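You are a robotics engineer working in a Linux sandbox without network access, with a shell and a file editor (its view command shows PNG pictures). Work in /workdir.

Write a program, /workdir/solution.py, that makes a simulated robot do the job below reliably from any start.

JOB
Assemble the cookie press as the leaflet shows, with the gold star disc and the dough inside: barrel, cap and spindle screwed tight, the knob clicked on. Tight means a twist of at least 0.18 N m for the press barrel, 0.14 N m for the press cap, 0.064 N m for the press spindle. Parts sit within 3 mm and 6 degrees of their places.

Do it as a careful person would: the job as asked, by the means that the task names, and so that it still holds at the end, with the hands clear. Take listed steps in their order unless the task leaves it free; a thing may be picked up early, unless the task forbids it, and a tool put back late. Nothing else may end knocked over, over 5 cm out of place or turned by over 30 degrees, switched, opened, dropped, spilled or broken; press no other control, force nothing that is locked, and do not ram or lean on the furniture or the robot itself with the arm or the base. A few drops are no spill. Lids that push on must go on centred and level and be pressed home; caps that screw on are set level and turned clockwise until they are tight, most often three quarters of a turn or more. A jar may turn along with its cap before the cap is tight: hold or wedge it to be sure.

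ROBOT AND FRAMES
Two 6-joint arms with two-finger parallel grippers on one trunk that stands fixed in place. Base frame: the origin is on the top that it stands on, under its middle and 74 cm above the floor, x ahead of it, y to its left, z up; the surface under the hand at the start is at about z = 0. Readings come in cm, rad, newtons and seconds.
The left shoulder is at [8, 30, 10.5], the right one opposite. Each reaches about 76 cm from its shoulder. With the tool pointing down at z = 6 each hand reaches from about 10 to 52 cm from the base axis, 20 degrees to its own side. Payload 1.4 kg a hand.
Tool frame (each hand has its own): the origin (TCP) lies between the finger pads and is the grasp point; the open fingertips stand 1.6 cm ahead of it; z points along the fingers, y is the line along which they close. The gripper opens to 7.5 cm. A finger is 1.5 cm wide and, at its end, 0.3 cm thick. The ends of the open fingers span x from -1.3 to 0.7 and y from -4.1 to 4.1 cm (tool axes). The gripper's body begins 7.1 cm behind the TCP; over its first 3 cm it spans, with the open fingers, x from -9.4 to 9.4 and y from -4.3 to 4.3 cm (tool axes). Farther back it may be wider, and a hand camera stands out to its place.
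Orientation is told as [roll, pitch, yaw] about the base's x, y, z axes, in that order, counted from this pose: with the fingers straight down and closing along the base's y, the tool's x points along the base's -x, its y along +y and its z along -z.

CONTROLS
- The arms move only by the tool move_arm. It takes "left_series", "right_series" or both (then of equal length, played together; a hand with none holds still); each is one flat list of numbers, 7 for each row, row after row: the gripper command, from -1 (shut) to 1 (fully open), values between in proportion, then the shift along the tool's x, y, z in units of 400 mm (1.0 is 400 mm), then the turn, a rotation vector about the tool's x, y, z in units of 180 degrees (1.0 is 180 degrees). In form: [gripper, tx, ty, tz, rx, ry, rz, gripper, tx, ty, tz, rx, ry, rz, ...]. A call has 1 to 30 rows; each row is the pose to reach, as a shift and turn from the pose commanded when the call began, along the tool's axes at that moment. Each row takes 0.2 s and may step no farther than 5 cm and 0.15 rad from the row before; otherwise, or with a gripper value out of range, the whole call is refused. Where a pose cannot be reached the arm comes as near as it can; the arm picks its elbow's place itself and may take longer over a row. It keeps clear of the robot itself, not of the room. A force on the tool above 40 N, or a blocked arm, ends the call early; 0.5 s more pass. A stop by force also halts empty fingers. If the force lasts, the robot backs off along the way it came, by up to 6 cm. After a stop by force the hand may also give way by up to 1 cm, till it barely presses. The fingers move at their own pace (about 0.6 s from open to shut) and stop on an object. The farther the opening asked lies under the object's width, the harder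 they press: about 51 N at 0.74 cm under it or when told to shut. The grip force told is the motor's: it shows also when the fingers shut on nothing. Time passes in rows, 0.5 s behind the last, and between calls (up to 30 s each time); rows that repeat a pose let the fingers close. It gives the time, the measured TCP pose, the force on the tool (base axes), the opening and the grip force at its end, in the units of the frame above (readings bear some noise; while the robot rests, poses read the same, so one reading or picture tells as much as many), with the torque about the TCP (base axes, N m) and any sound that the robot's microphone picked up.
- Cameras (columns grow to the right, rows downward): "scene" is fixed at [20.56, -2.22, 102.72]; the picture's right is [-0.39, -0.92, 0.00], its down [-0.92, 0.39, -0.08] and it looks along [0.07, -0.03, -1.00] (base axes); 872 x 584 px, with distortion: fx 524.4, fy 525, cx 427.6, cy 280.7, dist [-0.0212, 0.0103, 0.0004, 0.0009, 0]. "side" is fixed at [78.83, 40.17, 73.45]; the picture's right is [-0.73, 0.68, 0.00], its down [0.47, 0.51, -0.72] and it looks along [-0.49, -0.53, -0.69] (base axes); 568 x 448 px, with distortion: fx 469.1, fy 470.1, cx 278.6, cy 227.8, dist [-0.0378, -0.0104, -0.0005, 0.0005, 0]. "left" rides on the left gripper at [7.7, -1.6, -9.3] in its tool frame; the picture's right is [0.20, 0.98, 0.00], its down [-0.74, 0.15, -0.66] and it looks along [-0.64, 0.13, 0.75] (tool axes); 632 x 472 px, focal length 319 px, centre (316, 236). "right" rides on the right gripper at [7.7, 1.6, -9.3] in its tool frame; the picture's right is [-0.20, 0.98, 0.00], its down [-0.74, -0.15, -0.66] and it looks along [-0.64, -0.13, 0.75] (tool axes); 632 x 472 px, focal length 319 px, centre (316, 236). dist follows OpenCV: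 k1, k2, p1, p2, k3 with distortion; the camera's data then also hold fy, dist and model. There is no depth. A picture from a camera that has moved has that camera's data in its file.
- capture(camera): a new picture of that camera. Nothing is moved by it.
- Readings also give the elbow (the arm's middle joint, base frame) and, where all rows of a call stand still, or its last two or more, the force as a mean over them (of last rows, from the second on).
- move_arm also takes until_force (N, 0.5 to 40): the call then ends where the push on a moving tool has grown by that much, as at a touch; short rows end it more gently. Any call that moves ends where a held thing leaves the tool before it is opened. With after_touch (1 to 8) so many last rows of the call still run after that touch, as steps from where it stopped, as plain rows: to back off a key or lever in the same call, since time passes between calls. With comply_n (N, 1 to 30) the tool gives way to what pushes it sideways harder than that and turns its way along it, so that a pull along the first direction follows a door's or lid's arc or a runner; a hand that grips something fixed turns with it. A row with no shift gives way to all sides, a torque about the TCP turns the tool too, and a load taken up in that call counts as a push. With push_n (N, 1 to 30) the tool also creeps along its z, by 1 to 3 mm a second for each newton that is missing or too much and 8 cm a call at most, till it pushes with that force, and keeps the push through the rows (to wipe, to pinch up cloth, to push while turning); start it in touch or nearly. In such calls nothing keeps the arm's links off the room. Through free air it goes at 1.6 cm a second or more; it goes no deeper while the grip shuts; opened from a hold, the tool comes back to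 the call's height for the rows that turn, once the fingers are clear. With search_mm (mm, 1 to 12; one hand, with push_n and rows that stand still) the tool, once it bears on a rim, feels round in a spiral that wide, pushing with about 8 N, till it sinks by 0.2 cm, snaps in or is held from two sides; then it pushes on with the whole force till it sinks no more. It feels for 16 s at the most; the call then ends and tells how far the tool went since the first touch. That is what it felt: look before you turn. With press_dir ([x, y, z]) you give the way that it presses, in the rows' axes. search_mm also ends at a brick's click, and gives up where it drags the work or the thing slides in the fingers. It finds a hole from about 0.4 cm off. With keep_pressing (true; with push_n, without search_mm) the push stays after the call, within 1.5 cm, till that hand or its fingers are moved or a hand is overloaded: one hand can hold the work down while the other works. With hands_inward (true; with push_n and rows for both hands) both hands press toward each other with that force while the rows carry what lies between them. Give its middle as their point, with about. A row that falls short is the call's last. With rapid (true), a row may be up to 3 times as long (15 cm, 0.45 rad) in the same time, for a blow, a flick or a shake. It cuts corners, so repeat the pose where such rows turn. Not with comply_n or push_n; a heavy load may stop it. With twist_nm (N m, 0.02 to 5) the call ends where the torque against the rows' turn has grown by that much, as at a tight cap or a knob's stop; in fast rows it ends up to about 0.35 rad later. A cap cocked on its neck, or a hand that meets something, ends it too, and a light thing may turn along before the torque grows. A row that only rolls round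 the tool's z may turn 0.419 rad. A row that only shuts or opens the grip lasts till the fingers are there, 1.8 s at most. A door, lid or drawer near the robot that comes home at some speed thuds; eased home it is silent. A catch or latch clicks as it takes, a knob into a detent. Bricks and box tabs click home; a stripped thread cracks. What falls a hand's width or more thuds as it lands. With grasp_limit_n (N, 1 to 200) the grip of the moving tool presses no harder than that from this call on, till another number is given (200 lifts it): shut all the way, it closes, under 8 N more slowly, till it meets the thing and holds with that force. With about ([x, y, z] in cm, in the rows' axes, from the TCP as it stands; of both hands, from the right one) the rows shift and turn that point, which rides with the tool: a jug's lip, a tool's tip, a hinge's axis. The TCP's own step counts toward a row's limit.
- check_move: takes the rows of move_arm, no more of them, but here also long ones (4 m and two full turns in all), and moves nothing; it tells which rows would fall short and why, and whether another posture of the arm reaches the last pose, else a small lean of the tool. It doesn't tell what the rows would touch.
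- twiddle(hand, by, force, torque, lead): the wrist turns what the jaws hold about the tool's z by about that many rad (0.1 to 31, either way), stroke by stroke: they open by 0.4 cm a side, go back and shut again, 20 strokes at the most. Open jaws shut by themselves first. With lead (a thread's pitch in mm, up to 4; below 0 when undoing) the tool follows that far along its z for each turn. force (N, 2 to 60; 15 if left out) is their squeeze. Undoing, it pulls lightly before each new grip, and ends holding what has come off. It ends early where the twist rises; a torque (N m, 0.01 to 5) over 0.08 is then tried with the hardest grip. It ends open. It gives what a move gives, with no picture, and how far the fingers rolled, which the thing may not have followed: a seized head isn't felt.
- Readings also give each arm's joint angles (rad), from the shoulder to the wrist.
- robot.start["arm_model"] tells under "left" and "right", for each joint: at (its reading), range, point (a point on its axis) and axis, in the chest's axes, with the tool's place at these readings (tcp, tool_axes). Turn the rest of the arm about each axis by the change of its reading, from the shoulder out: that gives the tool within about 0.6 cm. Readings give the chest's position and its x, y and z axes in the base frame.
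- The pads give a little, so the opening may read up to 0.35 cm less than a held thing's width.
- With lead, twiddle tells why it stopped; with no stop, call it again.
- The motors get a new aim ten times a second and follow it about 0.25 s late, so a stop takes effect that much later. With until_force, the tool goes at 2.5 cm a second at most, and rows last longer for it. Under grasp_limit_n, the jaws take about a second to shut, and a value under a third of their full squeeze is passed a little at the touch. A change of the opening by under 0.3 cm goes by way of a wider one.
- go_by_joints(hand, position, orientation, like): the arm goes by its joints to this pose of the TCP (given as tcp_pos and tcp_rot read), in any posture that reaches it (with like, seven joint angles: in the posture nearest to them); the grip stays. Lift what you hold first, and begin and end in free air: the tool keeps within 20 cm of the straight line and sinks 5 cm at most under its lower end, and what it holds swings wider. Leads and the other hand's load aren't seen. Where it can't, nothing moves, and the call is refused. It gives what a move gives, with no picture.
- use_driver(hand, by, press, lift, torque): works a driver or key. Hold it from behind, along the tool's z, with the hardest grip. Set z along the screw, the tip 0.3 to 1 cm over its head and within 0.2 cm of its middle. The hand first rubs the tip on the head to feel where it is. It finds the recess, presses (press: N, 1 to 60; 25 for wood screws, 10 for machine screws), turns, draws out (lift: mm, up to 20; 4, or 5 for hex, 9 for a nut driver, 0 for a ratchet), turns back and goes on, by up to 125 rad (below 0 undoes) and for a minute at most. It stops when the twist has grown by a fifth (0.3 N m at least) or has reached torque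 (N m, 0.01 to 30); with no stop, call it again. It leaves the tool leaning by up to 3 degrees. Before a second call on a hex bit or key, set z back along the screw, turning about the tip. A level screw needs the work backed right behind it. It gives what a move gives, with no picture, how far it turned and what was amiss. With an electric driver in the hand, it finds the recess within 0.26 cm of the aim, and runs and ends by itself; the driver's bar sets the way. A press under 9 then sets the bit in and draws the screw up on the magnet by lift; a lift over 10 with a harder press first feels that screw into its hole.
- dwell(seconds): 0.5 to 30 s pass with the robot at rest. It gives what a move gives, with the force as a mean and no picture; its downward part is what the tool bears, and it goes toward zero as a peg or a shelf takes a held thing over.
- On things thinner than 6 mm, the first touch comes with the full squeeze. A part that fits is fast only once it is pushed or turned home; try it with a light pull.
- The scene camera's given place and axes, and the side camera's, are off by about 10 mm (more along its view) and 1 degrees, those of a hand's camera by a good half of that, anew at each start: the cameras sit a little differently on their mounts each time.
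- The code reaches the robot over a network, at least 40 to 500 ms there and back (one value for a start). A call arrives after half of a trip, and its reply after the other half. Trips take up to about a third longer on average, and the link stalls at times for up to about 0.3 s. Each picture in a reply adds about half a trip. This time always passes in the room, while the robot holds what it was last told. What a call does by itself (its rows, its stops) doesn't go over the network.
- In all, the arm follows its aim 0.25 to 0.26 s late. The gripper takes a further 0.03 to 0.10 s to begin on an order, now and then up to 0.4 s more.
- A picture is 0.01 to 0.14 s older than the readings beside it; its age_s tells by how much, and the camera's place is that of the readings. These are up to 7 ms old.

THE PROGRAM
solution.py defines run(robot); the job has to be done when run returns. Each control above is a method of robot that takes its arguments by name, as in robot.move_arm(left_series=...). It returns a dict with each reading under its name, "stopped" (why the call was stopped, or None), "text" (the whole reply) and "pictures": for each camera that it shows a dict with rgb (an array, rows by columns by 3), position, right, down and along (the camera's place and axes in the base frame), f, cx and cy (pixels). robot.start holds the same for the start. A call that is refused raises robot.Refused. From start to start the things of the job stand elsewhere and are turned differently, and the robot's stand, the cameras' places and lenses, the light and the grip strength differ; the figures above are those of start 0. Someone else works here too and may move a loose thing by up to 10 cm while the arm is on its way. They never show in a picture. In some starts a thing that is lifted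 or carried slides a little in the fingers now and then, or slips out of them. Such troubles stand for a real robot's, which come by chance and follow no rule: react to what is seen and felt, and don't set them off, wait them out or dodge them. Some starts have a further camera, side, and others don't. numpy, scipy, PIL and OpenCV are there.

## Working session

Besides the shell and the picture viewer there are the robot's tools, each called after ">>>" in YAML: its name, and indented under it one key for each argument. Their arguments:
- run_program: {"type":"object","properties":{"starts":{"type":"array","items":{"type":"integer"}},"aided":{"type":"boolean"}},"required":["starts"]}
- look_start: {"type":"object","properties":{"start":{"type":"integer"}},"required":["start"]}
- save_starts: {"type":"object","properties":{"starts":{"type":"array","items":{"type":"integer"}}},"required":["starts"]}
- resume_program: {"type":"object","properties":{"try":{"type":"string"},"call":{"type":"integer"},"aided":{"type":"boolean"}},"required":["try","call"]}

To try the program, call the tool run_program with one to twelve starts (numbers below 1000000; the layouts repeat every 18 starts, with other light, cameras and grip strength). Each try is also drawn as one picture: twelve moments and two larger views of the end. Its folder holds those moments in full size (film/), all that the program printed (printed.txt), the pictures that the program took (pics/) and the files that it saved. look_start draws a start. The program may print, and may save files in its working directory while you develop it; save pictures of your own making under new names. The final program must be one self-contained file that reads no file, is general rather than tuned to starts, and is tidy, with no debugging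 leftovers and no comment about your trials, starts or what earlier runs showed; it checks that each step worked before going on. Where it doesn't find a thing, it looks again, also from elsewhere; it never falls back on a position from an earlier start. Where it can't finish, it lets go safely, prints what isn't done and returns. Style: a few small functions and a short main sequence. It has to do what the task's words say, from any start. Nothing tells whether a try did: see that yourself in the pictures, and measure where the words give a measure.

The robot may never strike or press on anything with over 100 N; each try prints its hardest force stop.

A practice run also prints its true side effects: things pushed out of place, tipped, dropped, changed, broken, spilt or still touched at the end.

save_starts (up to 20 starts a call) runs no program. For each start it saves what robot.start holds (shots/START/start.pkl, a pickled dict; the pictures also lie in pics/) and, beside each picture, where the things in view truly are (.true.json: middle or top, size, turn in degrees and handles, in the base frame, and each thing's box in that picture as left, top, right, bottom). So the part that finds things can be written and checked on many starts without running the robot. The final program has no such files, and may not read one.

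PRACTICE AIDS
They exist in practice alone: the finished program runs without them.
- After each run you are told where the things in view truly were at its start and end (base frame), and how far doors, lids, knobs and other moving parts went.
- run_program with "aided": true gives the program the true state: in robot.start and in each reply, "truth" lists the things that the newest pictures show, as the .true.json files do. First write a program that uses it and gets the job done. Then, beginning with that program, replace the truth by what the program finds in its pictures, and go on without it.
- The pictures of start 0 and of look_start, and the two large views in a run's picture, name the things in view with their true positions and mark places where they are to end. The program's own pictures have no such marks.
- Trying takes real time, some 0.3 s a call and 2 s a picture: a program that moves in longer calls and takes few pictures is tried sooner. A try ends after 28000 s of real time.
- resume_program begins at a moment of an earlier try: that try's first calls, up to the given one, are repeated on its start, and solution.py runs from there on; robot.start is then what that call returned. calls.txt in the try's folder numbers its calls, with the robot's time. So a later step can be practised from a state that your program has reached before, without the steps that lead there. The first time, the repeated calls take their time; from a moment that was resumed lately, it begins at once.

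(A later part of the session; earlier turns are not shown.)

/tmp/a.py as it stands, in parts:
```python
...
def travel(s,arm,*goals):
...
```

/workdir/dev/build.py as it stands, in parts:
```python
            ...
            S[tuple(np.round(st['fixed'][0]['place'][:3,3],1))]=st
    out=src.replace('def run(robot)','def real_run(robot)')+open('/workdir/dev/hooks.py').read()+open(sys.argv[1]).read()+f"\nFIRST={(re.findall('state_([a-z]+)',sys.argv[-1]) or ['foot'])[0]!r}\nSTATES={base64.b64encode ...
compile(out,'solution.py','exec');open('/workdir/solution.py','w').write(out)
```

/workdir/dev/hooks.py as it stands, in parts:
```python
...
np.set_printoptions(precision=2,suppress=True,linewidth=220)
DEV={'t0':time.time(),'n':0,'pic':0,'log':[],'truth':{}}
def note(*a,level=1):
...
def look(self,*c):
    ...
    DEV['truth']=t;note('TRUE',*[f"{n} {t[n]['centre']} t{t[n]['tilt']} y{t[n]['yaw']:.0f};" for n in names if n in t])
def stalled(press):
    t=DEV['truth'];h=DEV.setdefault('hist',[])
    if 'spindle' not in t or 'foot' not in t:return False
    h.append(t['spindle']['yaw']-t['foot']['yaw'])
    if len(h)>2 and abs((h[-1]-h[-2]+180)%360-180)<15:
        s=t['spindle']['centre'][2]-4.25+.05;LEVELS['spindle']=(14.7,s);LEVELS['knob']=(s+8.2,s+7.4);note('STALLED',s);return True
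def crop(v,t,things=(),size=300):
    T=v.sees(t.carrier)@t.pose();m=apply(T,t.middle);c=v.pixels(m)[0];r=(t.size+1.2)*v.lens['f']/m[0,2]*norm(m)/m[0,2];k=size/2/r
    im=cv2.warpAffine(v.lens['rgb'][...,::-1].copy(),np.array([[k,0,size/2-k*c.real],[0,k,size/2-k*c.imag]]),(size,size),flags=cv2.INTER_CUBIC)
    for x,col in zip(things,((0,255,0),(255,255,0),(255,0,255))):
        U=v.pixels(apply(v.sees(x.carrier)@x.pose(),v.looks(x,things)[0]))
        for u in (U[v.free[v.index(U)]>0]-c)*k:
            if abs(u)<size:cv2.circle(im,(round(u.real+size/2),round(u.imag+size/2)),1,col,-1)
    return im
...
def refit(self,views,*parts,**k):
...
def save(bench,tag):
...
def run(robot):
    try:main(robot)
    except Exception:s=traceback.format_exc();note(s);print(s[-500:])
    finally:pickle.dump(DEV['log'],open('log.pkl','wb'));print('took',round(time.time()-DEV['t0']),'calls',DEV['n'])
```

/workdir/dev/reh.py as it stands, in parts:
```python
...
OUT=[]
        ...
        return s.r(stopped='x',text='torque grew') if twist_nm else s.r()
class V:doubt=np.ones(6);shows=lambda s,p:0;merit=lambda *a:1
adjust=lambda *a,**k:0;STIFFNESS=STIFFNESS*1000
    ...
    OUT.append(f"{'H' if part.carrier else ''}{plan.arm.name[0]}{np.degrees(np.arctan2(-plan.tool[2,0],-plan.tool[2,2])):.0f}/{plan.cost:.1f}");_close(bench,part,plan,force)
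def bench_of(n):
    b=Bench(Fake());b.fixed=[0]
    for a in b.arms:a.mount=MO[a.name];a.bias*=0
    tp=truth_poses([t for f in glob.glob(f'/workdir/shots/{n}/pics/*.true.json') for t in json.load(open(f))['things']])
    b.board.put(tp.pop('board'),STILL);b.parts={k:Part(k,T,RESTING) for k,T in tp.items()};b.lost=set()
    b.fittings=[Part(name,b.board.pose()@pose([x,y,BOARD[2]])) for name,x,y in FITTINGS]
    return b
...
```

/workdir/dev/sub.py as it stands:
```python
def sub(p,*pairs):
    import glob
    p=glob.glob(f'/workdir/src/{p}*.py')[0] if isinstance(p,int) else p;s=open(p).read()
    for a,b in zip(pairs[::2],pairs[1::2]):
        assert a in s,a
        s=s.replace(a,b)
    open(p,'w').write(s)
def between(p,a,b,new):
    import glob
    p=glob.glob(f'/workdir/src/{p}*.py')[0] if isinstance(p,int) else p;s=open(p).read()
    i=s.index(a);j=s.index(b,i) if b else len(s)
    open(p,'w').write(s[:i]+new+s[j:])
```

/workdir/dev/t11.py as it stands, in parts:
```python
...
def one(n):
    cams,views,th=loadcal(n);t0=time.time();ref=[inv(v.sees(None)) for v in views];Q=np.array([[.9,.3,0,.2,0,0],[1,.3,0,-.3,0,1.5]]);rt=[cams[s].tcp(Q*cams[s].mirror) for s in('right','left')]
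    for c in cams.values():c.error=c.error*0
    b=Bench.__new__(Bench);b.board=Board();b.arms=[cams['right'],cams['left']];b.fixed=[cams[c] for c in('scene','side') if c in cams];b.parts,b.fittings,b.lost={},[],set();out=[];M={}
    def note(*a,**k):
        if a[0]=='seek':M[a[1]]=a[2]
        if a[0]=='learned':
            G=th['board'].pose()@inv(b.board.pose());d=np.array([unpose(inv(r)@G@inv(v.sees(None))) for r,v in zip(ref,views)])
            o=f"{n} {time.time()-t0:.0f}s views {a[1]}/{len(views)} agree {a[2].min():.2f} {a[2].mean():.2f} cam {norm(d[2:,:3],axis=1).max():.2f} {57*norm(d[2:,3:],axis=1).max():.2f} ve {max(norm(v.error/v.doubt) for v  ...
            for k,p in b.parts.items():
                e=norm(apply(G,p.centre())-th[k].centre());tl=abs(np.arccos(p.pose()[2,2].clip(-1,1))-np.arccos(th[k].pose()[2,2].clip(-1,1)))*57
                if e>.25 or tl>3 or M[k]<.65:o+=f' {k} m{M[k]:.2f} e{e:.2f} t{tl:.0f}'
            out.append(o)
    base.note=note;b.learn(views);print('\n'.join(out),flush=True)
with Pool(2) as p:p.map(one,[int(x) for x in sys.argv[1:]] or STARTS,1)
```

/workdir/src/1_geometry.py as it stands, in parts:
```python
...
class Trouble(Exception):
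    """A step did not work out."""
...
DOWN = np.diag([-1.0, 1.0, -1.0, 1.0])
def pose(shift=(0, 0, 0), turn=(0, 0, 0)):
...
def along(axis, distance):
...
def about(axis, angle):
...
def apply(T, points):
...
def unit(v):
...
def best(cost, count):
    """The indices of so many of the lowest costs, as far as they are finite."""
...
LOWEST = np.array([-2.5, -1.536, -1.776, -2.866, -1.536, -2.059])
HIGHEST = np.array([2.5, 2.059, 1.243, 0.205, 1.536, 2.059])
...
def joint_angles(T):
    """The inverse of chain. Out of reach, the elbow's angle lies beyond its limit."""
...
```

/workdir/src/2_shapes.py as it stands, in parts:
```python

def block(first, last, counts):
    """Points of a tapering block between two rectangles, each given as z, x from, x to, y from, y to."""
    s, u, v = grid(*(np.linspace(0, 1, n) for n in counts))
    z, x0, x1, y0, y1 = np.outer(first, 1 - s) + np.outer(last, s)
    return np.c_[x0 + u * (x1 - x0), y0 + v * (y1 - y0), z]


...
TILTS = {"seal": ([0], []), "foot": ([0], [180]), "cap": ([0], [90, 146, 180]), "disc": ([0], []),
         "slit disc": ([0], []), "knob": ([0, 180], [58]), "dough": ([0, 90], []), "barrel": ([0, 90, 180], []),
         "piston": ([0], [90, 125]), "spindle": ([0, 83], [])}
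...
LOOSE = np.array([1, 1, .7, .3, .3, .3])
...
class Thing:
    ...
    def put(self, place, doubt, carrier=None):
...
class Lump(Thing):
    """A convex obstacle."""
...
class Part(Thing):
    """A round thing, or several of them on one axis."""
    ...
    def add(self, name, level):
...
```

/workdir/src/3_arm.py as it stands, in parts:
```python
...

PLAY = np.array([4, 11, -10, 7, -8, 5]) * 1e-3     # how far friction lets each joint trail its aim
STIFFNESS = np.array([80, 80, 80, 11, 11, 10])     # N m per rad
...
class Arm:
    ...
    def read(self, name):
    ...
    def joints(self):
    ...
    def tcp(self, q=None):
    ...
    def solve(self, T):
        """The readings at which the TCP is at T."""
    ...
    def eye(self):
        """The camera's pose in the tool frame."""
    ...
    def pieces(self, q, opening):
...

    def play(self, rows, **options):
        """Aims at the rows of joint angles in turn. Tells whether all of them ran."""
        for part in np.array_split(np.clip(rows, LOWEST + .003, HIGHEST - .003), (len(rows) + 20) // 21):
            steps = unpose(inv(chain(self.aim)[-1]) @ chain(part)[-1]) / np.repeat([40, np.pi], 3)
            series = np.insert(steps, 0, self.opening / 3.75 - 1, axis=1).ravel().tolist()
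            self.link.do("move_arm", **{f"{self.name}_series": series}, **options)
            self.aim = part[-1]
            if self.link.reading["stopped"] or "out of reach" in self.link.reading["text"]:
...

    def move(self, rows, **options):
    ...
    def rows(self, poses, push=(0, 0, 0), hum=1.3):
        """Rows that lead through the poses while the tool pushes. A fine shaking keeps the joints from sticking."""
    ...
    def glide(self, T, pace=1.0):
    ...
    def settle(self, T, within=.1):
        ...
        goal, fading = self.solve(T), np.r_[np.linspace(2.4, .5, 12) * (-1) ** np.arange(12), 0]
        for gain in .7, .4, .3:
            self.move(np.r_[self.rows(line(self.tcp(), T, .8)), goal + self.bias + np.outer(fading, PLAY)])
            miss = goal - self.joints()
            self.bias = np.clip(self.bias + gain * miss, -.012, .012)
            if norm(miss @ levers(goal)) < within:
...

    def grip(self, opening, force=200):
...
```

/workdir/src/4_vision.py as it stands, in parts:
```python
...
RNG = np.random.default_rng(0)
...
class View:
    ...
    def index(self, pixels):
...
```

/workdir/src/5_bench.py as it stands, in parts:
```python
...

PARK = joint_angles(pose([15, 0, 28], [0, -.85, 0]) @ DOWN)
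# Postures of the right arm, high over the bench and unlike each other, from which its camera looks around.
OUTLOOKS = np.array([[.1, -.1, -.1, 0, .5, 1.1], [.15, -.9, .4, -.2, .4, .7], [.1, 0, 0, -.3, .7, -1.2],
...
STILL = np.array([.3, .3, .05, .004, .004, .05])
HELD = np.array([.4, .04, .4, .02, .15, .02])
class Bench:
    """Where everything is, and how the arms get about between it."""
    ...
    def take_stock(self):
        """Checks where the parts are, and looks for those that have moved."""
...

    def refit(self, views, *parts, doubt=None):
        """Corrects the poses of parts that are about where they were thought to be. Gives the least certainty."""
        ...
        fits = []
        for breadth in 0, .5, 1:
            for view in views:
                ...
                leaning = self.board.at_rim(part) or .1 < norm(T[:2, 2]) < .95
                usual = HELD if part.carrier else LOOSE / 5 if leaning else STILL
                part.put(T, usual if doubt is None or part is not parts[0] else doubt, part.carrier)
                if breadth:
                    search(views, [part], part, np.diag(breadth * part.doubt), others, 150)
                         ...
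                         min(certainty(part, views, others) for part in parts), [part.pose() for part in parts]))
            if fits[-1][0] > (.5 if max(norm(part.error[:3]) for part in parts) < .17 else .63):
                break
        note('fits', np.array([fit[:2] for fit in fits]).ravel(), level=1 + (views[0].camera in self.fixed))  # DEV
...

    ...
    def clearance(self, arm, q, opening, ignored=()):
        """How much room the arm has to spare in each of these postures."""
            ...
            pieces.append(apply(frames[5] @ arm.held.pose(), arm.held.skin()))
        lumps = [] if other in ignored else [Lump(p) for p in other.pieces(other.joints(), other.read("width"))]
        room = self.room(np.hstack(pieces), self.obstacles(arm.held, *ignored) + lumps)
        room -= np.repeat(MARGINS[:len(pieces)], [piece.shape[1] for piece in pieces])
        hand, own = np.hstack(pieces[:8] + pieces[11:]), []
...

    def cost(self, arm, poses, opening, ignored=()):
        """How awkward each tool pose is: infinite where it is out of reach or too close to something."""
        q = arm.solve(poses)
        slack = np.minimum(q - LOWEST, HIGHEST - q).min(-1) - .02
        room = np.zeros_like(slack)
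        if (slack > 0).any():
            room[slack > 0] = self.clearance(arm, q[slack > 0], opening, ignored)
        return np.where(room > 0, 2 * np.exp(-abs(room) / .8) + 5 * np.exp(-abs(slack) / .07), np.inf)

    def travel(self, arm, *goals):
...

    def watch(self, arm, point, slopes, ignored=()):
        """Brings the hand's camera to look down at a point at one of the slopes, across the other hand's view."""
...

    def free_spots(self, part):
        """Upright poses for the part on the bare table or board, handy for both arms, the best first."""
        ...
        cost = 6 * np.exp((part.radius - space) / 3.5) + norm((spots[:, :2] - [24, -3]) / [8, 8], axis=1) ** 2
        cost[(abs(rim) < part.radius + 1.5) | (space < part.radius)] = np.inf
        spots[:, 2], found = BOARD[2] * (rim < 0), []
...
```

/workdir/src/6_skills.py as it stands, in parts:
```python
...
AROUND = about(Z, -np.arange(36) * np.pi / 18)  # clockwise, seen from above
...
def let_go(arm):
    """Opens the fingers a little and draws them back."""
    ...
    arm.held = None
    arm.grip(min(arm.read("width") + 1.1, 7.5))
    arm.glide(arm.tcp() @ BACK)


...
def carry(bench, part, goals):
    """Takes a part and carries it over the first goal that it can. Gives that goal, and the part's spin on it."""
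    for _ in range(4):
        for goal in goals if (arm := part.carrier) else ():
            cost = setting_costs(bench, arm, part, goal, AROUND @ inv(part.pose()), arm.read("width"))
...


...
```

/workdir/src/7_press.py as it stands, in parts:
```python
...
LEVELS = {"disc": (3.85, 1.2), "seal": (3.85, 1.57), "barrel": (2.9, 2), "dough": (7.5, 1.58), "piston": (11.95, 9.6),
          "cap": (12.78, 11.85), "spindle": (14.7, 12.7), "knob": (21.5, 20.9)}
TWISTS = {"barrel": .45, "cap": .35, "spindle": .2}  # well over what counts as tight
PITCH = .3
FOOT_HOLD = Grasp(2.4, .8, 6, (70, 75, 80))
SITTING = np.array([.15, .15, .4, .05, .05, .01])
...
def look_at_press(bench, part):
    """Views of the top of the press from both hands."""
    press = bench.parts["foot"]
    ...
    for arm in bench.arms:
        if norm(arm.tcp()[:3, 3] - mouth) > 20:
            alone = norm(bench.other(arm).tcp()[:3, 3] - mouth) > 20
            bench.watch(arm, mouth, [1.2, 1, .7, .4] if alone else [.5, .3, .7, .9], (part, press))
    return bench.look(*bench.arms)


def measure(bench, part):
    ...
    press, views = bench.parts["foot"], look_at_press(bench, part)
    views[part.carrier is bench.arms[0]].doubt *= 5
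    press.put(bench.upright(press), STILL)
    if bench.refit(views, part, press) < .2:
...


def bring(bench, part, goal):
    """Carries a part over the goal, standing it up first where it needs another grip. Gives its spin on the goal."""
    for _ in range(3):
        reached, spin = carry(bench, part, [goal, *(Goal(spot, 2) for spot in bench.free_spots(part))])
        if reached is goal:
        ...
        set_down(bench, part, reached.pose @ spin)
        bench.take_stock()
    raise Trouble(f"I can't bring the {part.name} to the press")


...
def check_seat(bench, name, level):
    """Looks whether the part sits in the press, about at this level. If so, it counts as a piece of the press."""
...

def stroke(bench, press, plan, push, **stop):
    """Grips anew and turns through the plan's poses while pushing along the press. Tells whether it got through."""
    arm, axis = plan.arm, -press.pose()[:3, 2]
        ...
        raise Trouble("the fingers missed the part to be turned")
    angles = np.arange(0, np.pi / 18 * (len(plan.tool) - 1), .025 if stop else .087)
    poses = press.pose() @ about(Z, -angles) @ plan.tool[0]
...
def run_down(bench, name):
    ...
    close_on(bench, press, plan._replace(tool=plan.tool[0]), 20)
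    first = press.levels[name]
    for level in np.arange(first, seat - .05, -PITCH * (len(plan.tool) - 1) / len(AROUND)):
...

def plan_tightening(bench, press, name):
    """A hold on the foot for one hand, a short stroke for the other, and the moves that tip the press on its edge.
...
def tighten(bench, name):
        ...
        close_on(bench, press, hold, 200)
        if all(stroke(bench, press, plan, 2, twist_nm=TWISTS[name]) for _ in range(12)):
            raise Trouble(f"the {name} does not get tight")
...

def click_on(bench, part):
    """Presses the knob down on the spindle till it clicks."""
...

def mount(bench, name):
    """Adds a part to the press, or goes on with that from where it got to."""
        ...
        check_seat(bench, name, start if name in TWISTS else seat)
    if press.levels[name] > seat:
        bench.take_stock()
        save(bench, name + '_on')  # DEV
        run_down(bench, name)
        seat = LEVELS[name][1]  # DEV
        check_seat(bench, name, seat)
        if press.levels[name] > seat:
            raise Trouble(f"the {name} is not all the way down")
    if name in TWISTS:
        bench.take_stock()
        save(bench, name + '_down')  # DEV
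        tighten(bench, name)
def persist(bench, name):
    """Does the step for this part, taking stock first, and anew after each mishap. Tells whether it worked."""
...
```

```bash
cd /workdir && cat > /tmp/e.py <<'E'
exec(open('/workdir/dev/sub.py').read())
between(5,'    def watch(','    def free_spots(','''    def watch(self, arm, point, wanted, ignored=()):
        """Brings the hand's camera to look down at a point at about the wanted slope, across the other hand's view."""
        other = self.other(arm)
        bearing, slope, away, roll, aside = RNG.uniform([0, .15, 18, 0, -.3], [6.3, 1.4, 32, 6.3, .3], (40000, 5)).T
        rays = pose(point) @ about(Z, bearing) @ about(Y, slope + np.pi / 2)
        poses = rays @ along(Z, -away) @ about(Z, roll) @ about(X, -.25) @ about(Y, aside) @ inv(arm.eye())
        across = abs(np.cross(rays[:, :3, 2], unit(point - (other.tcp() @ other.eye())[:3, 3]))[:, 2])
        q = arm.solve(poses)
        wish = away / 12 + abs(aside) - 2 * across * (wanted < 1) + 2 * abs(slope - wanted) + norm(q - PARK, axis=1) / 4
        few = best(np.where(slack(q) > .1, wish, np.inf), 1600)[::4]
        obstacles = self.obstacles(*ignored) + other.lumps()
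        sight = self.room(apply(rays[few], np.outer(-np.arange(5, 23), Z)), obstacles).min(1)
        cost = wish[few] + 5 * np.exp(-sight.clip(0) / 1.5) + 3 * self.cost(arm, poses[few], 7.5)
        self.travel(arm, *q[few][best(cost, 30)[::3]])
        if arm.opening < 7.5:
            arm.grip(7.5)

''')
sub(5,'''        q = arm.solve(poses)
        slack = np.minimum(q - LOWEST, HIGHEST - q).min(-1) - .02
        room = np.zeros_like(slack)
        if (slack > 0).any():
            room[slack > 0] = self.clearance(arm, q[slack > 0], opening, ignored)
        return np.where(room > 0, 2 * np.exp(-abs(room) / .8) + 5 * np.exp(-abs(slack) / .07), np.inf)
''','''        q, room = arm.solve(poses), np.zeros(poses.shape[:-2])
        if (reached := slack(q) > 0).any():
            room[reached] = self.clearance(arm, q[reached], opening, ignored)
        return np.where(room > 0, 2 * np.exp(-abs(room) / .8) + 5 * np.exp(-abs(slack(q)) / .07), np.inf)
''','''        lumps = [] if other in ignored else [Lump(p) for p in other.pieces(other.joints(), other.read("width"))]
        room = self.room(np.hstack(pieces), self.obstacles(arm.held, *ignored) + lumps)
''','''        obstacles = self.obstacles(arm.held, *ignored) + ([] if other in ignored else other.lumps())
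        room = self.room(np.hstack(pieces), obstacles)
''','for breadth in 0, .5, 1:','for breadth in 0, .5, 1, 3:','''            if fits[-1][0] > (.5 if max(norm(part.error[:3]) for part in parts) < .17 else .63):
''','''            shifted = max(norm(part.error[:3]) for part in parts) > .17
            if max(fit[0] for fit in fits) > (.4 if breadth == 1 else .63 if shifted else .5):
''','def refit(self, views, *parts, doubt=None)','def refit(self, views, *parts)',
'''                usual = HELD if part.carrier else LOOSE / 5 if leaning else STILL
                part.put(T, usual if doubt is None or part is not parts[0] else doubt, part.carrier)
''','''                part.put(T, HELD if part.carrier else LOOSE / 5 if leaning else STILL, part.carrier)
''','''PARK = joint_angles(pose([15, 0, 28], [0, -.85, 0]) @ DOWN)
''','')
sub(1,'def block(','''def slack(q):
    """How far the joints keep from their limits."""
    return np.minimum(q - LOWEST, HIGHEST - q).min(-1) - .02


def block(''')
sub(3,'''    def play(self''','''    def lumps(self):
        return [Lump(piece) for piece in self.pieces(self.joints(), self.read("width"))]

    def parked(self):
        return abs(self.joints() - PARK).max() < .06

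    def play(self''','PLAY = np','PARK = joint_angles(pose([15, 0, 28], [0, -.85, 0]) @ DOWN)\nPLAY = np','for gain in .7, .4, .3:','for gain in .75, .5, .4, .3:',
'np.clip(self.bias + gain * miss, -.012, .012)','np.clip(self.bias + gain * miss, -sag, sag)','        for gain in','        sag = .012 + bool(self.held) * .4 / STIFFNESS\n        for gain in')
sub(6,'''    arm.grip(min(arm.read("width") + 1.1, 7.5))
''','''    arm.grip(min(arm.read("width") + 1.1, 7.5))
    arm.bias = np.clip(arm.bias, -.005, .005)
''')
sub(7,'''        if norm(arm.tcp()[:3, 3] - mouth) > 20:
            alone = norm(bench.other(arm).tcp()[:3, 3] - mouth) > 20
            bench.watch(arm, mouth, [1.2, 1, .7, .4] if alone else [.5, .3, .7, .9], (part, press))
''','''        if arm.parked():
            bench.watch(arm, mouth, 1.2 if bench.other(arm).parked() else .5, (part, press))
''','"cap": (12.78, 11.85), "spindle": (14.7, 12.7), "knob": (21.5, 20.9)}','"cap": (12.75, 11.85), "spindle": (14.7, 13.1), "knob": (21.1, 20.5)}',
'''TWISTS = {"barrel": .45, "cap": .35, "spindle": .2}  # well over what counts as tight
PITCH = .3
''','''TWISTS = {"barrel": .45, "cap": .35, "spindle": .18}  # well over what counts as tight
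PITCHES = {"barrel": .3, "cap": .3, "spindle": .4}
''','''        seat = LEVELS[name][1]  # DEV
''','','''        check_seat(bench, name, seat)
        if press.levels[name] > seat:
            raise Trouble(f"the {name} is not all the way down")
''','''        check_seat(bench, name, seat)
    if press.levels[name] > seat:
        raise Trouble(f"the {name} is not all the way down")
''','''    if press.levels[name] > seat:
        bench.take_stock()
''','''    if name in TWISTS and press.levels[name] > seat:
''','''        bench.take_stock()
        save(bench, name + '_down')''','''        save(bench, name + '_down')''','for _ in range(3):\n        try','for _ in range(4):\n        try')
between(7,'    first = press.levels[name]','def plan_tightening','''    first, sink = press.levels[name], PITCHES[name] / len(AROUND)
    steps = round((first - seat) / sink) + 1
    for done in range(0, steps, len(plan.tool) - 1):
        press.add(name, first - done * sink)
        stroke(bench, press, plan._replace(tool=along(Z, -done * sink) @ plan.tool), steps - done, 12)
    let_go(plan.arm)


''')
sub(7,'def stroke(bench, press, plan, push, **stop):\n    """Grips anew and turns through the plan\'s poses while pushing along the press. Tells whether it got through."""','def stroke(bench, press, plan, steps, push, **stop):\n    """Grips anew and turns by up to so many of the plan\'s steps, pushing along the press. Tells if it got through."""',
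'angles = np.arange(0, np.pi / 18 * (len(plan.tool) - 1), .025 if stop else .087)','angles = np.arange(0, np.pi / 18 * min(steps, len(plan.tool) - 1), .025 if stop else .087)','stroke(bench, press, plan, 2, twist','stroke(bench, press, plan, 6, 2, twist')
between(7,'def click_on(','def mount(','''def click_on(bench, arm):
    """Presses the knob down, ever harder, till it is heard to snap on."""
    T = arm.tcp()
    for force in range(6, 31, 6):
        arm.move(arm.rows(np.array([T] * 6), -force * Z))
        note('press', force, arm.read('wrist_force'), arm.tcp()[:3, 3] - T[:3, 3])  # DEV
        if "snap" in str(bench.link.reading.get("heard")):
            break
    arm.glide(arm.tcp())


''')
sub(7,'click_on(bench, part)','click_on(bench, part.carrier)')
sub('/workdir/dev/hooks.py',"DEV={'t0':time.time()","import resource\nDEV={'t0':time.time()","'calls',DEV['n'])","'cpu',round(time.process_time()),'MB',resource.getrusage(0).ru_maxrss//1000)")
between('/workdir/dev/hooks.py','def stalled','def crop','')
sub('/workdir/dev/t11.py',"b.parts,b.fittings,b.lost={},[],set()","b.parts,b.fittings,b.lost={k:Part(k) for k in TILTS},[],set(TILTS)","print('\\n'.join(out),","print('\\n'.join(out),__import__('resource').getrusage(0).ru_maxrss//1000,")
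E
python3 /tmp/e.py; python3 dev/t11.py 24 > /tmp/a.txt 2>&1 & python3 dev/reh.py 3 5 1 | cut -c1-600; wait; cat /tmp/a.txt
```

```text
24 56s views 18/18 agree 0.57 0.71 cam 0.35 0.53 ve 2.4 tcp [0.31 0.24] lost Traceback (most recent call last):
  File "/tmp/e.py", line 43, in <module>
    sub(1,'def block(','''def slack(q):
    ~~~^^^^^^^^^^^^^^^^^^^^^^^^^^^^^^^^
        """How far the joints keep from their limits."""
        ^^^^^^^^^^^^^^^^^^^^^^^^^^^^^^^^^^^^^^^^^^^^^^^^
    ...<2 lines>...
    
    
    def block(''')
    ^^^^^^^^^^^^^^
  File "<string>", line 5, in sub
AssertionError: def block(
Traceback (most recent call last):
  File "/workdir/dev/reh.py", line 43, in <module>
    b=bench_of(n);t=time.time();OUT.clear()
  File "/workdir/dev/reh.py", line 35, in bench_of
    b=Bench(Fake());b.fixed=[0]
            ~~~~^^
  File "/workdir/dev/reh.py", line 13, in __init__
    s.T={n:chain(PARK)[-1] for n in('left','right')};s.w={'left':7.5,'right':7.5};s.thing={'left':0,'right':0};s.start=s.r()
                 ^^^^
NameError: name 'PARK' is not defined
```

```bash
cd /workdir && python3 - <<'E'
s=open('/tmp/e.py').read()
s="exec(open('/workdir/dev/sub.py').read())\n"+s[s.index("sub(1,'def block('"):].replace("sub(1,'def block('","sub(2,'def block('")
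exec(s)
E
python3 dev/t11.py 24 > /tmp/a.txt 2>&1 & python3 dev/reh.py 3 5 1 | cut -c1-600; wait; cat /tmp/a.txt
```

```text
At the seal: the right arm has no clear way.
At the seal: the right arm has no clear way.
At the seal: the right arm has no clear way.
At the seal: the right arm has no clear way.
L 3 55s |foot r-0/0.5 [ 20. -13.] |disc l-0/2.2 |seal l10/2.3 !! the right arm has no clear way !! the right arm has no clear way !! the right arm has no clear way !! the right arm has no clear way |barr r-95/3.3 Hl-80/8.0 r-0/-25.0 r-0/0.0 l80/3.2 |doug r25/1.8 |pist r15/1.5 |cap r15/3.1 r-0/-23.0 r10/0.0 l80/3.6 |spin l95/4.2 l30/-2.2 l30/0.0 r70/3.7 |knob l35/1.5
L 5 44s |foot l15/1.0 [37. -3.] |disc l10/2.3 |seal l10/2.3 |barr l80/4.2 r20/-12.5 r20/0.0 l80/3.5 |doug r80/2.9 |pist r25/1.7 |cap r-30/2.7 r20/-10.5 r30/0.0 l80/3.6 |spin r65/2.2 r50/-6.8 r30/0.0 l70/3.5 |knob r145/4.3 Hl35/2.5
L 1 48s |foot r-0/0.6 [ 27. -11.] |disc l10/2.3 |seal l10/2.3 |barr l25/0.6 r-0/-25.0 r10/0.0 l80/3.0 |doug r25/1.8 |pist r15/1.5 |cap r-30/2.7 r10/-14.8 r10/0.0 l80/3.1 |spin r-95/3.1 Hl-65/5.3 r30/-6.2 r30/0.0 l70/2.8 |knob l50/1.8
24 132s views 18/18 agree 0.56 0.65 cam 0.17 0.35 ve 4.2 tcp [0.08 0.08] lost  knob m1.34 e0.06 t4 554
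```

```bash
cd /workdir && cat > /tmp/a.py <<'E'
import sys;sys.argv=['x']
exec(open('/workdir/dev/reh.py').read())
b=bench_of(3);persist(b,'foot')
_t=Bench.travel
def travel(s,arm,*goals):
    try:
        _t(s,arm,*goals)
        if len(goals)>1:print('watch',len(goals),arm.joints(),arm.tcp()[:3,3],(arm.tcp()@arm.eye())[:3,3])
    except Trouble:
        traceback.print_stack(limit=3)
        ends=np.array([arm.joints(),*goals]);print(arm.name,np.c_[ends,s.clearance(arm,ends,7.5),arm.tcp(ends)[:,:3,3]],s.other(arm).tcp()[:3,3]);raise SystemExit
Bench.travel=travel
persist(b,'disc');persist(b,'seal')
E
python3 /tmp/a.py
```

```text
watch 2 [-0.06 -0.4   0.54 -0.16  0.81  1.6 ] [ 23.71 -22.13   9.11] [ 21.6  -34.13   9.9 ]
right [[  0.    -0.82  -0.01  -0.02  -0.    -0.     2.43  21.   -30.    28.  ]
 [ -0.28   0.23   0.57  -0.01   0.74  -1.85   0.2   23.85 -20.18   5.45]] [ 19.92 -12.79   6.08]  File "/workdir/src/7_press.py", line 26, in look_at_press
    bench.watch(arm, mouth, 1.2 if bench.other(arm).parked() else .5, (part, press))
  File "/workdir/src/5_bench.py", line 213, in watch
    self.travel(arm, *q[few][best(cost, 30)[::3]])
  File "/tmp/a.py", line 10, in travel
    traceback.print_stack(limit=3)
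```

```bash
cd /workdir && cat > /tmp/a.py <<'E'
import sys;sys.argv=['x']
exec(open('/workdir/dev/reh.py').read())
b=bench_of(3);persist(b,'foot')
def watch(self,arm,point,wanted,ignored=()):
    for far,side in (32,.3),(40,.3),(40,.5):
        bearing, slope, away, roll, aside = RNG.uniform([0, .15, 16, 0, -side], [6.3, 1.4, far, 6.3, side], (40000, 5)).T
        rays = pose(point) @ about(Z, bearing) @ about(Y, slope + np.pi / 2)
        poses = rays @ along(Z, -away) @ about(Z, roll) @ about(X, -.25) @ about(Y, aside) @ inv(arm.eye())
        q=arm.solve(poses);i=np.flatnonzero(slack(q)>.1);t=time.time();c=np.concatenate([self.cost(arm,poses[j],7.5) for j in np.array_split(i,10)]);ok=i[c<1]
        print(len(i),np.isfinite(c).sum(),len(ok),time.time()-t);print(np.c_[bearing,slope,away,aside,q][ok[:8]])
    raise SystemExit
Bench.watch=watch
persist(b,'disc')
E
python3 /tmp/a.py
```

```text
5881 106 27 7.242759704589844
[[ 2.24  0.87 19.63  0.2  -0.33 -0.09  0.72 -0.24  0.82 -1.42]
 [ 0.26  0.87 20.84  0.1   2.19  0.25  0.63  0.01 -0.81  0.53]
 [ 6.26  1.01 22.09 -0.08  2.17 -0.    0.63  0.01 -0.86  1.  ]
 [ 0.17  1.02 22.16 -0.23  2.2  -0.09  0.69 -0.11 -0.97  0.9 ]
 [ 1.29  0.15 22.87 -0.3  -0.37 -0.48  0.72 -0.18  0.88  1.34]
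 [ 1.58  0.34 25.78 -0.25 -0.22 -0.43  0.47 -0.01  0.75  1.71]
 [ 1.49  1.27 19.23  0.3  -0.21 -0.61  0.84 -0.47  0.78 -1.32]
 [ 6.23  1.16 21.44 -0.3   2.07 -0.35  0.72 -0.26 -0.87  1.41]]
3911 77 13 4.441129922866821
[[ 0.55  0.97 19.29 -0.23  2.17 -0.19  0.86 -0.37 -1.08  0.84]
 [ 1.95  1.23 23.94  0.21 -0.28 -0.45  0.58 -0.1   0.74 -1.29]
 [ 1.37  1.07 17.63  0.17 -0.36 -0.41  0.99 -0.53  0.98 -1.1 ]
 [ 1.62  1.29 19.65  0.22 -0.14 -0.4   0.7  -0.35  0.77 -1.14]
 [ 1.94  1.13 20.72  0.11 -0.26 -0.14  0.62 -0.15  0.82 -1.01]
 [ 1.45  0.24 22.47 -0.24 -0.18 -0.35  0.57 -0.15  0.82  1.36]
 [ 1.63  1.12 18.65  0.27 -0.33 -0.45  0.9  -0.49  0.91 -1.23]
 [ 6.3   0.94 22.37 -0.14  2.26  0.03  0.68 -0.02 -0.92  0.96]]
4157 132 23 4.012470006942749
[[ 1.62  1.39 30.12  0.38 -0.18 -0.8   0.37 -0.02  0.52 -1.67]
 [ 2.19  1.19 27.02  0.33 -0.26 -0.25  0.35 -0.04  0.75 -1.16]
 [ 1.78  0.52 27.43 -0.27 -0.   -0.36  0.26  0.02  0.58  1.68]
 [ 1.48  0.69 33.03 -0.43  0.01 -0.83  0.25  0.02  0.39  1.49]
 [ 2.15  1.24 25.89  0.42 -0.22 -0.36  0.43 -0.19  0.73 -1.24]
 [ 1.2   0.52 28.17 -0.39 -0.24 -0.55  0.41  0.04  0.47  0.92]
 [ 0.88  1.15 21.15  0.41 -0.45 -1.04  0.94 -0.37  0.92 -1.23]
 [ 0.08  1.09 20.37 -0.28  2.14 -0.3   0.81 -0.32 -0.95  1.32]]
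```

```bash
cd /workdir && cat > /tmp/e.py <<'E'
exec(open('/workdir/dev/sub.py').read())
between(5,'        few = best(np.where(slack','        if arm.opening < 7.5','''        goals, obstacles = [], self.obstacles(*ignored) + other.lumps()
        for few in np.array_split(best(np.where(slack(q) > .15, wish, np.inf), 6000), 24):
            if len(goals) < 8:
                few = few[self.room(apply(rays[few], np.outer(-np.arange(5, 19), Z)), obstacles).min(1) > 1.5]
                goals.extend(q[few][self.cost(arm, poses[few], 7.5) < .6])
        self.travel(arm, *goals[::len(goals) // 10 + 1])
''')
sub(5,'RNG.uniform([0, .15, 18, 0, -.3], [6.3, 1.4, 32, 6.3, .3]','RNG.uniform([0, .15, 18, 0, -.4], [6.3, 1.4, 33, 6.3, .4]',
'''        cost[(abs(rim)''','''        cost += sum(np.exp(10 - norm(spots - arm.foot[:3, 3], axis=1) / 2.3) for arm in self.arms)
        cost[(abs(rim)''')
sub(7,'''            bench.watch(arm, mouth, 1.2 if bench.other(arm).parked() else .5, (part, press))
    return bench.look(*bench.arms)
''','''            with contextlib.suppress(Trouble):
                bench.watch(arm, mouth, 1.2 if bench.other(arm).parked() else .5, (part, press))
    views = bench.look(*(arm for arm in bench.arms if not arm.parked()))
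    for view in views:
        view.doubt *= 1 if view.camera is part.carrier else 5
    return views
''','"""Views of the top of the press from both hands."""','"""Views of the top of the press, from both hands where there is room."""',
'''    views[part.carrier is bench.arms[0]].doubt *= 5
''','')
sub('/workdir/dev/reh.py','class V:doubt=np.ones(6);','class V:camera=0;doubt=1;',"def bench_of","""_w=Bench.watch
def watch(s,*a):
    try:_w(s,*a)
    except Trouble:OUT.append('NOWATCH');raise
Bench.watch=watch
def bench_of""")
E
python3 /tmp/e.py; python3 dev/reh.py 3 5 1 0 2 4 > /tmp/a.txt & python3 dev/reh.py 11 14 15 13 17 8; wait; cat /tmp/a.txt
```

```text
L 11 55s |foot r-0/0.6 [16. -3.] |disc l-0/1.8 |seal l-0/2.1 |barr l25/0.6 r20/-12.5 r10/0.0 l80/4.2 |doug r25/1.8 |pist r15/1.5 |cap r15/2.1 r20/-10.5 r10/0.0 l75/3.5 |spin l35/0.8 r30/-6.2 l30/0.0 r70/3.4 |knob r35/2.1
L 14 46s |foot r-0/0.7 [33. -9.] |disc r-0/2.4 |seal l10/2.5 |barr r25/0.5 r10/-17.8 r10/0.0 l75/3.6 |doug r25/1.8 |pist r25/1.8 |cap r15/2.2 r20/-12.5 l30/0.0 r80/3.4 |spin r35/0.8 r40/-7.0 r30/0.0 l70/2.7 |knob r35/1.5
L 15 52s |foot r-0/0.5 [17.  1.] |disc l-0/1.8 |seal l-0/1.9 |barr l25/0.5 l10/-14.8 l30/0.0 r75/3.6 |doug l25/1.8 |pist r15/1.4 |cap r15/2.1 l10/-12.8 l30/0.0 r75/3.3 |spin r-50/2.5 r30/-5.2 l30/0.0 r70/3.1 |knob l35/1.5
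L 13 54s |foot l15/1.0 [29.  4.] |disc l-0/1.8 |seal l-0/1.9 |barr r25/0.5 l10/-16.8 r20/0.0 l80/3.3 |doug r95/3.9 Hl80/4.1 |pist r25/1.7 |cap r-30/3.1 l20/-12.5 r20/0.0 l80/3.1 |spin r80/2.5 l40/-7.0 l30/0.0 r70/2.6 |knob r35/1.5
L 17 43s |foot r-0/0.7 [33. -3.] |disc l-0/2.0 |seal l-0/2.3 |barr l25/0.6 r20/-13.5 l20/0.0 r80/3.7 |doug l95/4.2 |pist r25/1.7 |cap r-30/2.8 r20/-11.5 r20/0.0 l80/3.2 |spin l35/0.8 r40/-7.0 r30/0.0 l70/2.7 |knob r35/1.6
L 8 51s |foot r-0/0.8 [20. -6.] |disc l-0/1.8 |seal l-0/2.1 |barr l25/0.5 r-0/-25.0 r-0/0.0 l75/3.4 |doug r25/1.8 |pist r15/1.9 |cap r15/2.0 r-0/-25.0 r20/0.0 l80/3.4 |spin r-65/5.5 r30/-7.2 r20/0.0 l70/3.0 |knob l50/1.8
L 3 56s |foot r-0/0.5 [ 21. -12.] |disc l-0/2.0 |seal l-0/2.1 NOWATCH |barr r-95/3.3 Hl-50/2.5 r-0/-25.0 r-0/0.0 l80/3.1 |doug r25/1.8 |pist r15/1.5 |cap r15/2.9 r-0/-25.0 r10/0.0 l80/3.5 |spin r65/2.7 r20/-3.5 l30/0.0 r70/3.4 |knob l35/1.5
L 5 37s |foot r15/1.0 [37. -3.] |disc l10/2.3 |seal l10/2.3 |barr l80/4.2 r20/-12.5 r20/0.0 l80/3.5 |doug r80/2.9 |pist r25/1.7 |cap r-30/2.8 r20/-10.5 r30/0.0 l80/3.6 |spin r65/2.1 r50/-6.8 r30/0.0 l70/3.5 |knob r145/4.2 Hl35/2.7
L 1 56s |foot r-0/0.6 [ 27. -11.] |disc l10/2.3 |seal l10/2.4 |barr l25/0.6 r-0/-25.0 r10/0.0 l80/3.0 |doug r25/1.8 |pist r15/1.5 |cap r-30/2.7 r10/-14.8 r10/0.0 l80/3.1 |spin r-95/3.0 Hl-65/5.2 r30/-6.2 r30/0.0 l70/2.8 |knob l50/1.8
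L 0 55s |foot r-0/0.5 [18. -2.] |disc l-0/1.8 |seal l-0/2.1 |barr l25/0.5 l-0/-25.0 r20/0.0 l80/3.8 |doug r25/1.8 |pist r15/1.5 |cap r15/2.0 r10/-12.8 r20/0.0 l75/3.4 |spin r-65/4.3 r30/-6.2 r20/0.0 l70/3.1 |knob l35/1.5
L 2 45s |foot r-0/0.6 [33. -3.] |disc l-0/2.0 |seal l-0/2.1 |barr l25/0.5 r20/-13.5 r10/0.0 l80/3.2 |doug r25/1.8 |pist r25/1.7 |cap r-30/3.0 r20/-11.5 r20/0.0 l80/3.1 |spin r80/2.7 r40/-7.0 r30/0.0 l70/2.7 |knob r35/1.5
L 4 44s |foot r-0/0.5 [21. -9.] |disc l-0/1.8 |seal l-0/1.9 |barr l25/0.5 r-0/-24.0 r-0/0.0 l80/3.5 |doug l25/1.8 |pist r15/1.4 |cap r15/2.1 r-0/-24.0 r-0/0.0 l80/3.5 |spin l95/3.1 r30/-6.2 r20/0.0 l70/3.2 |knob r50/2.3
```

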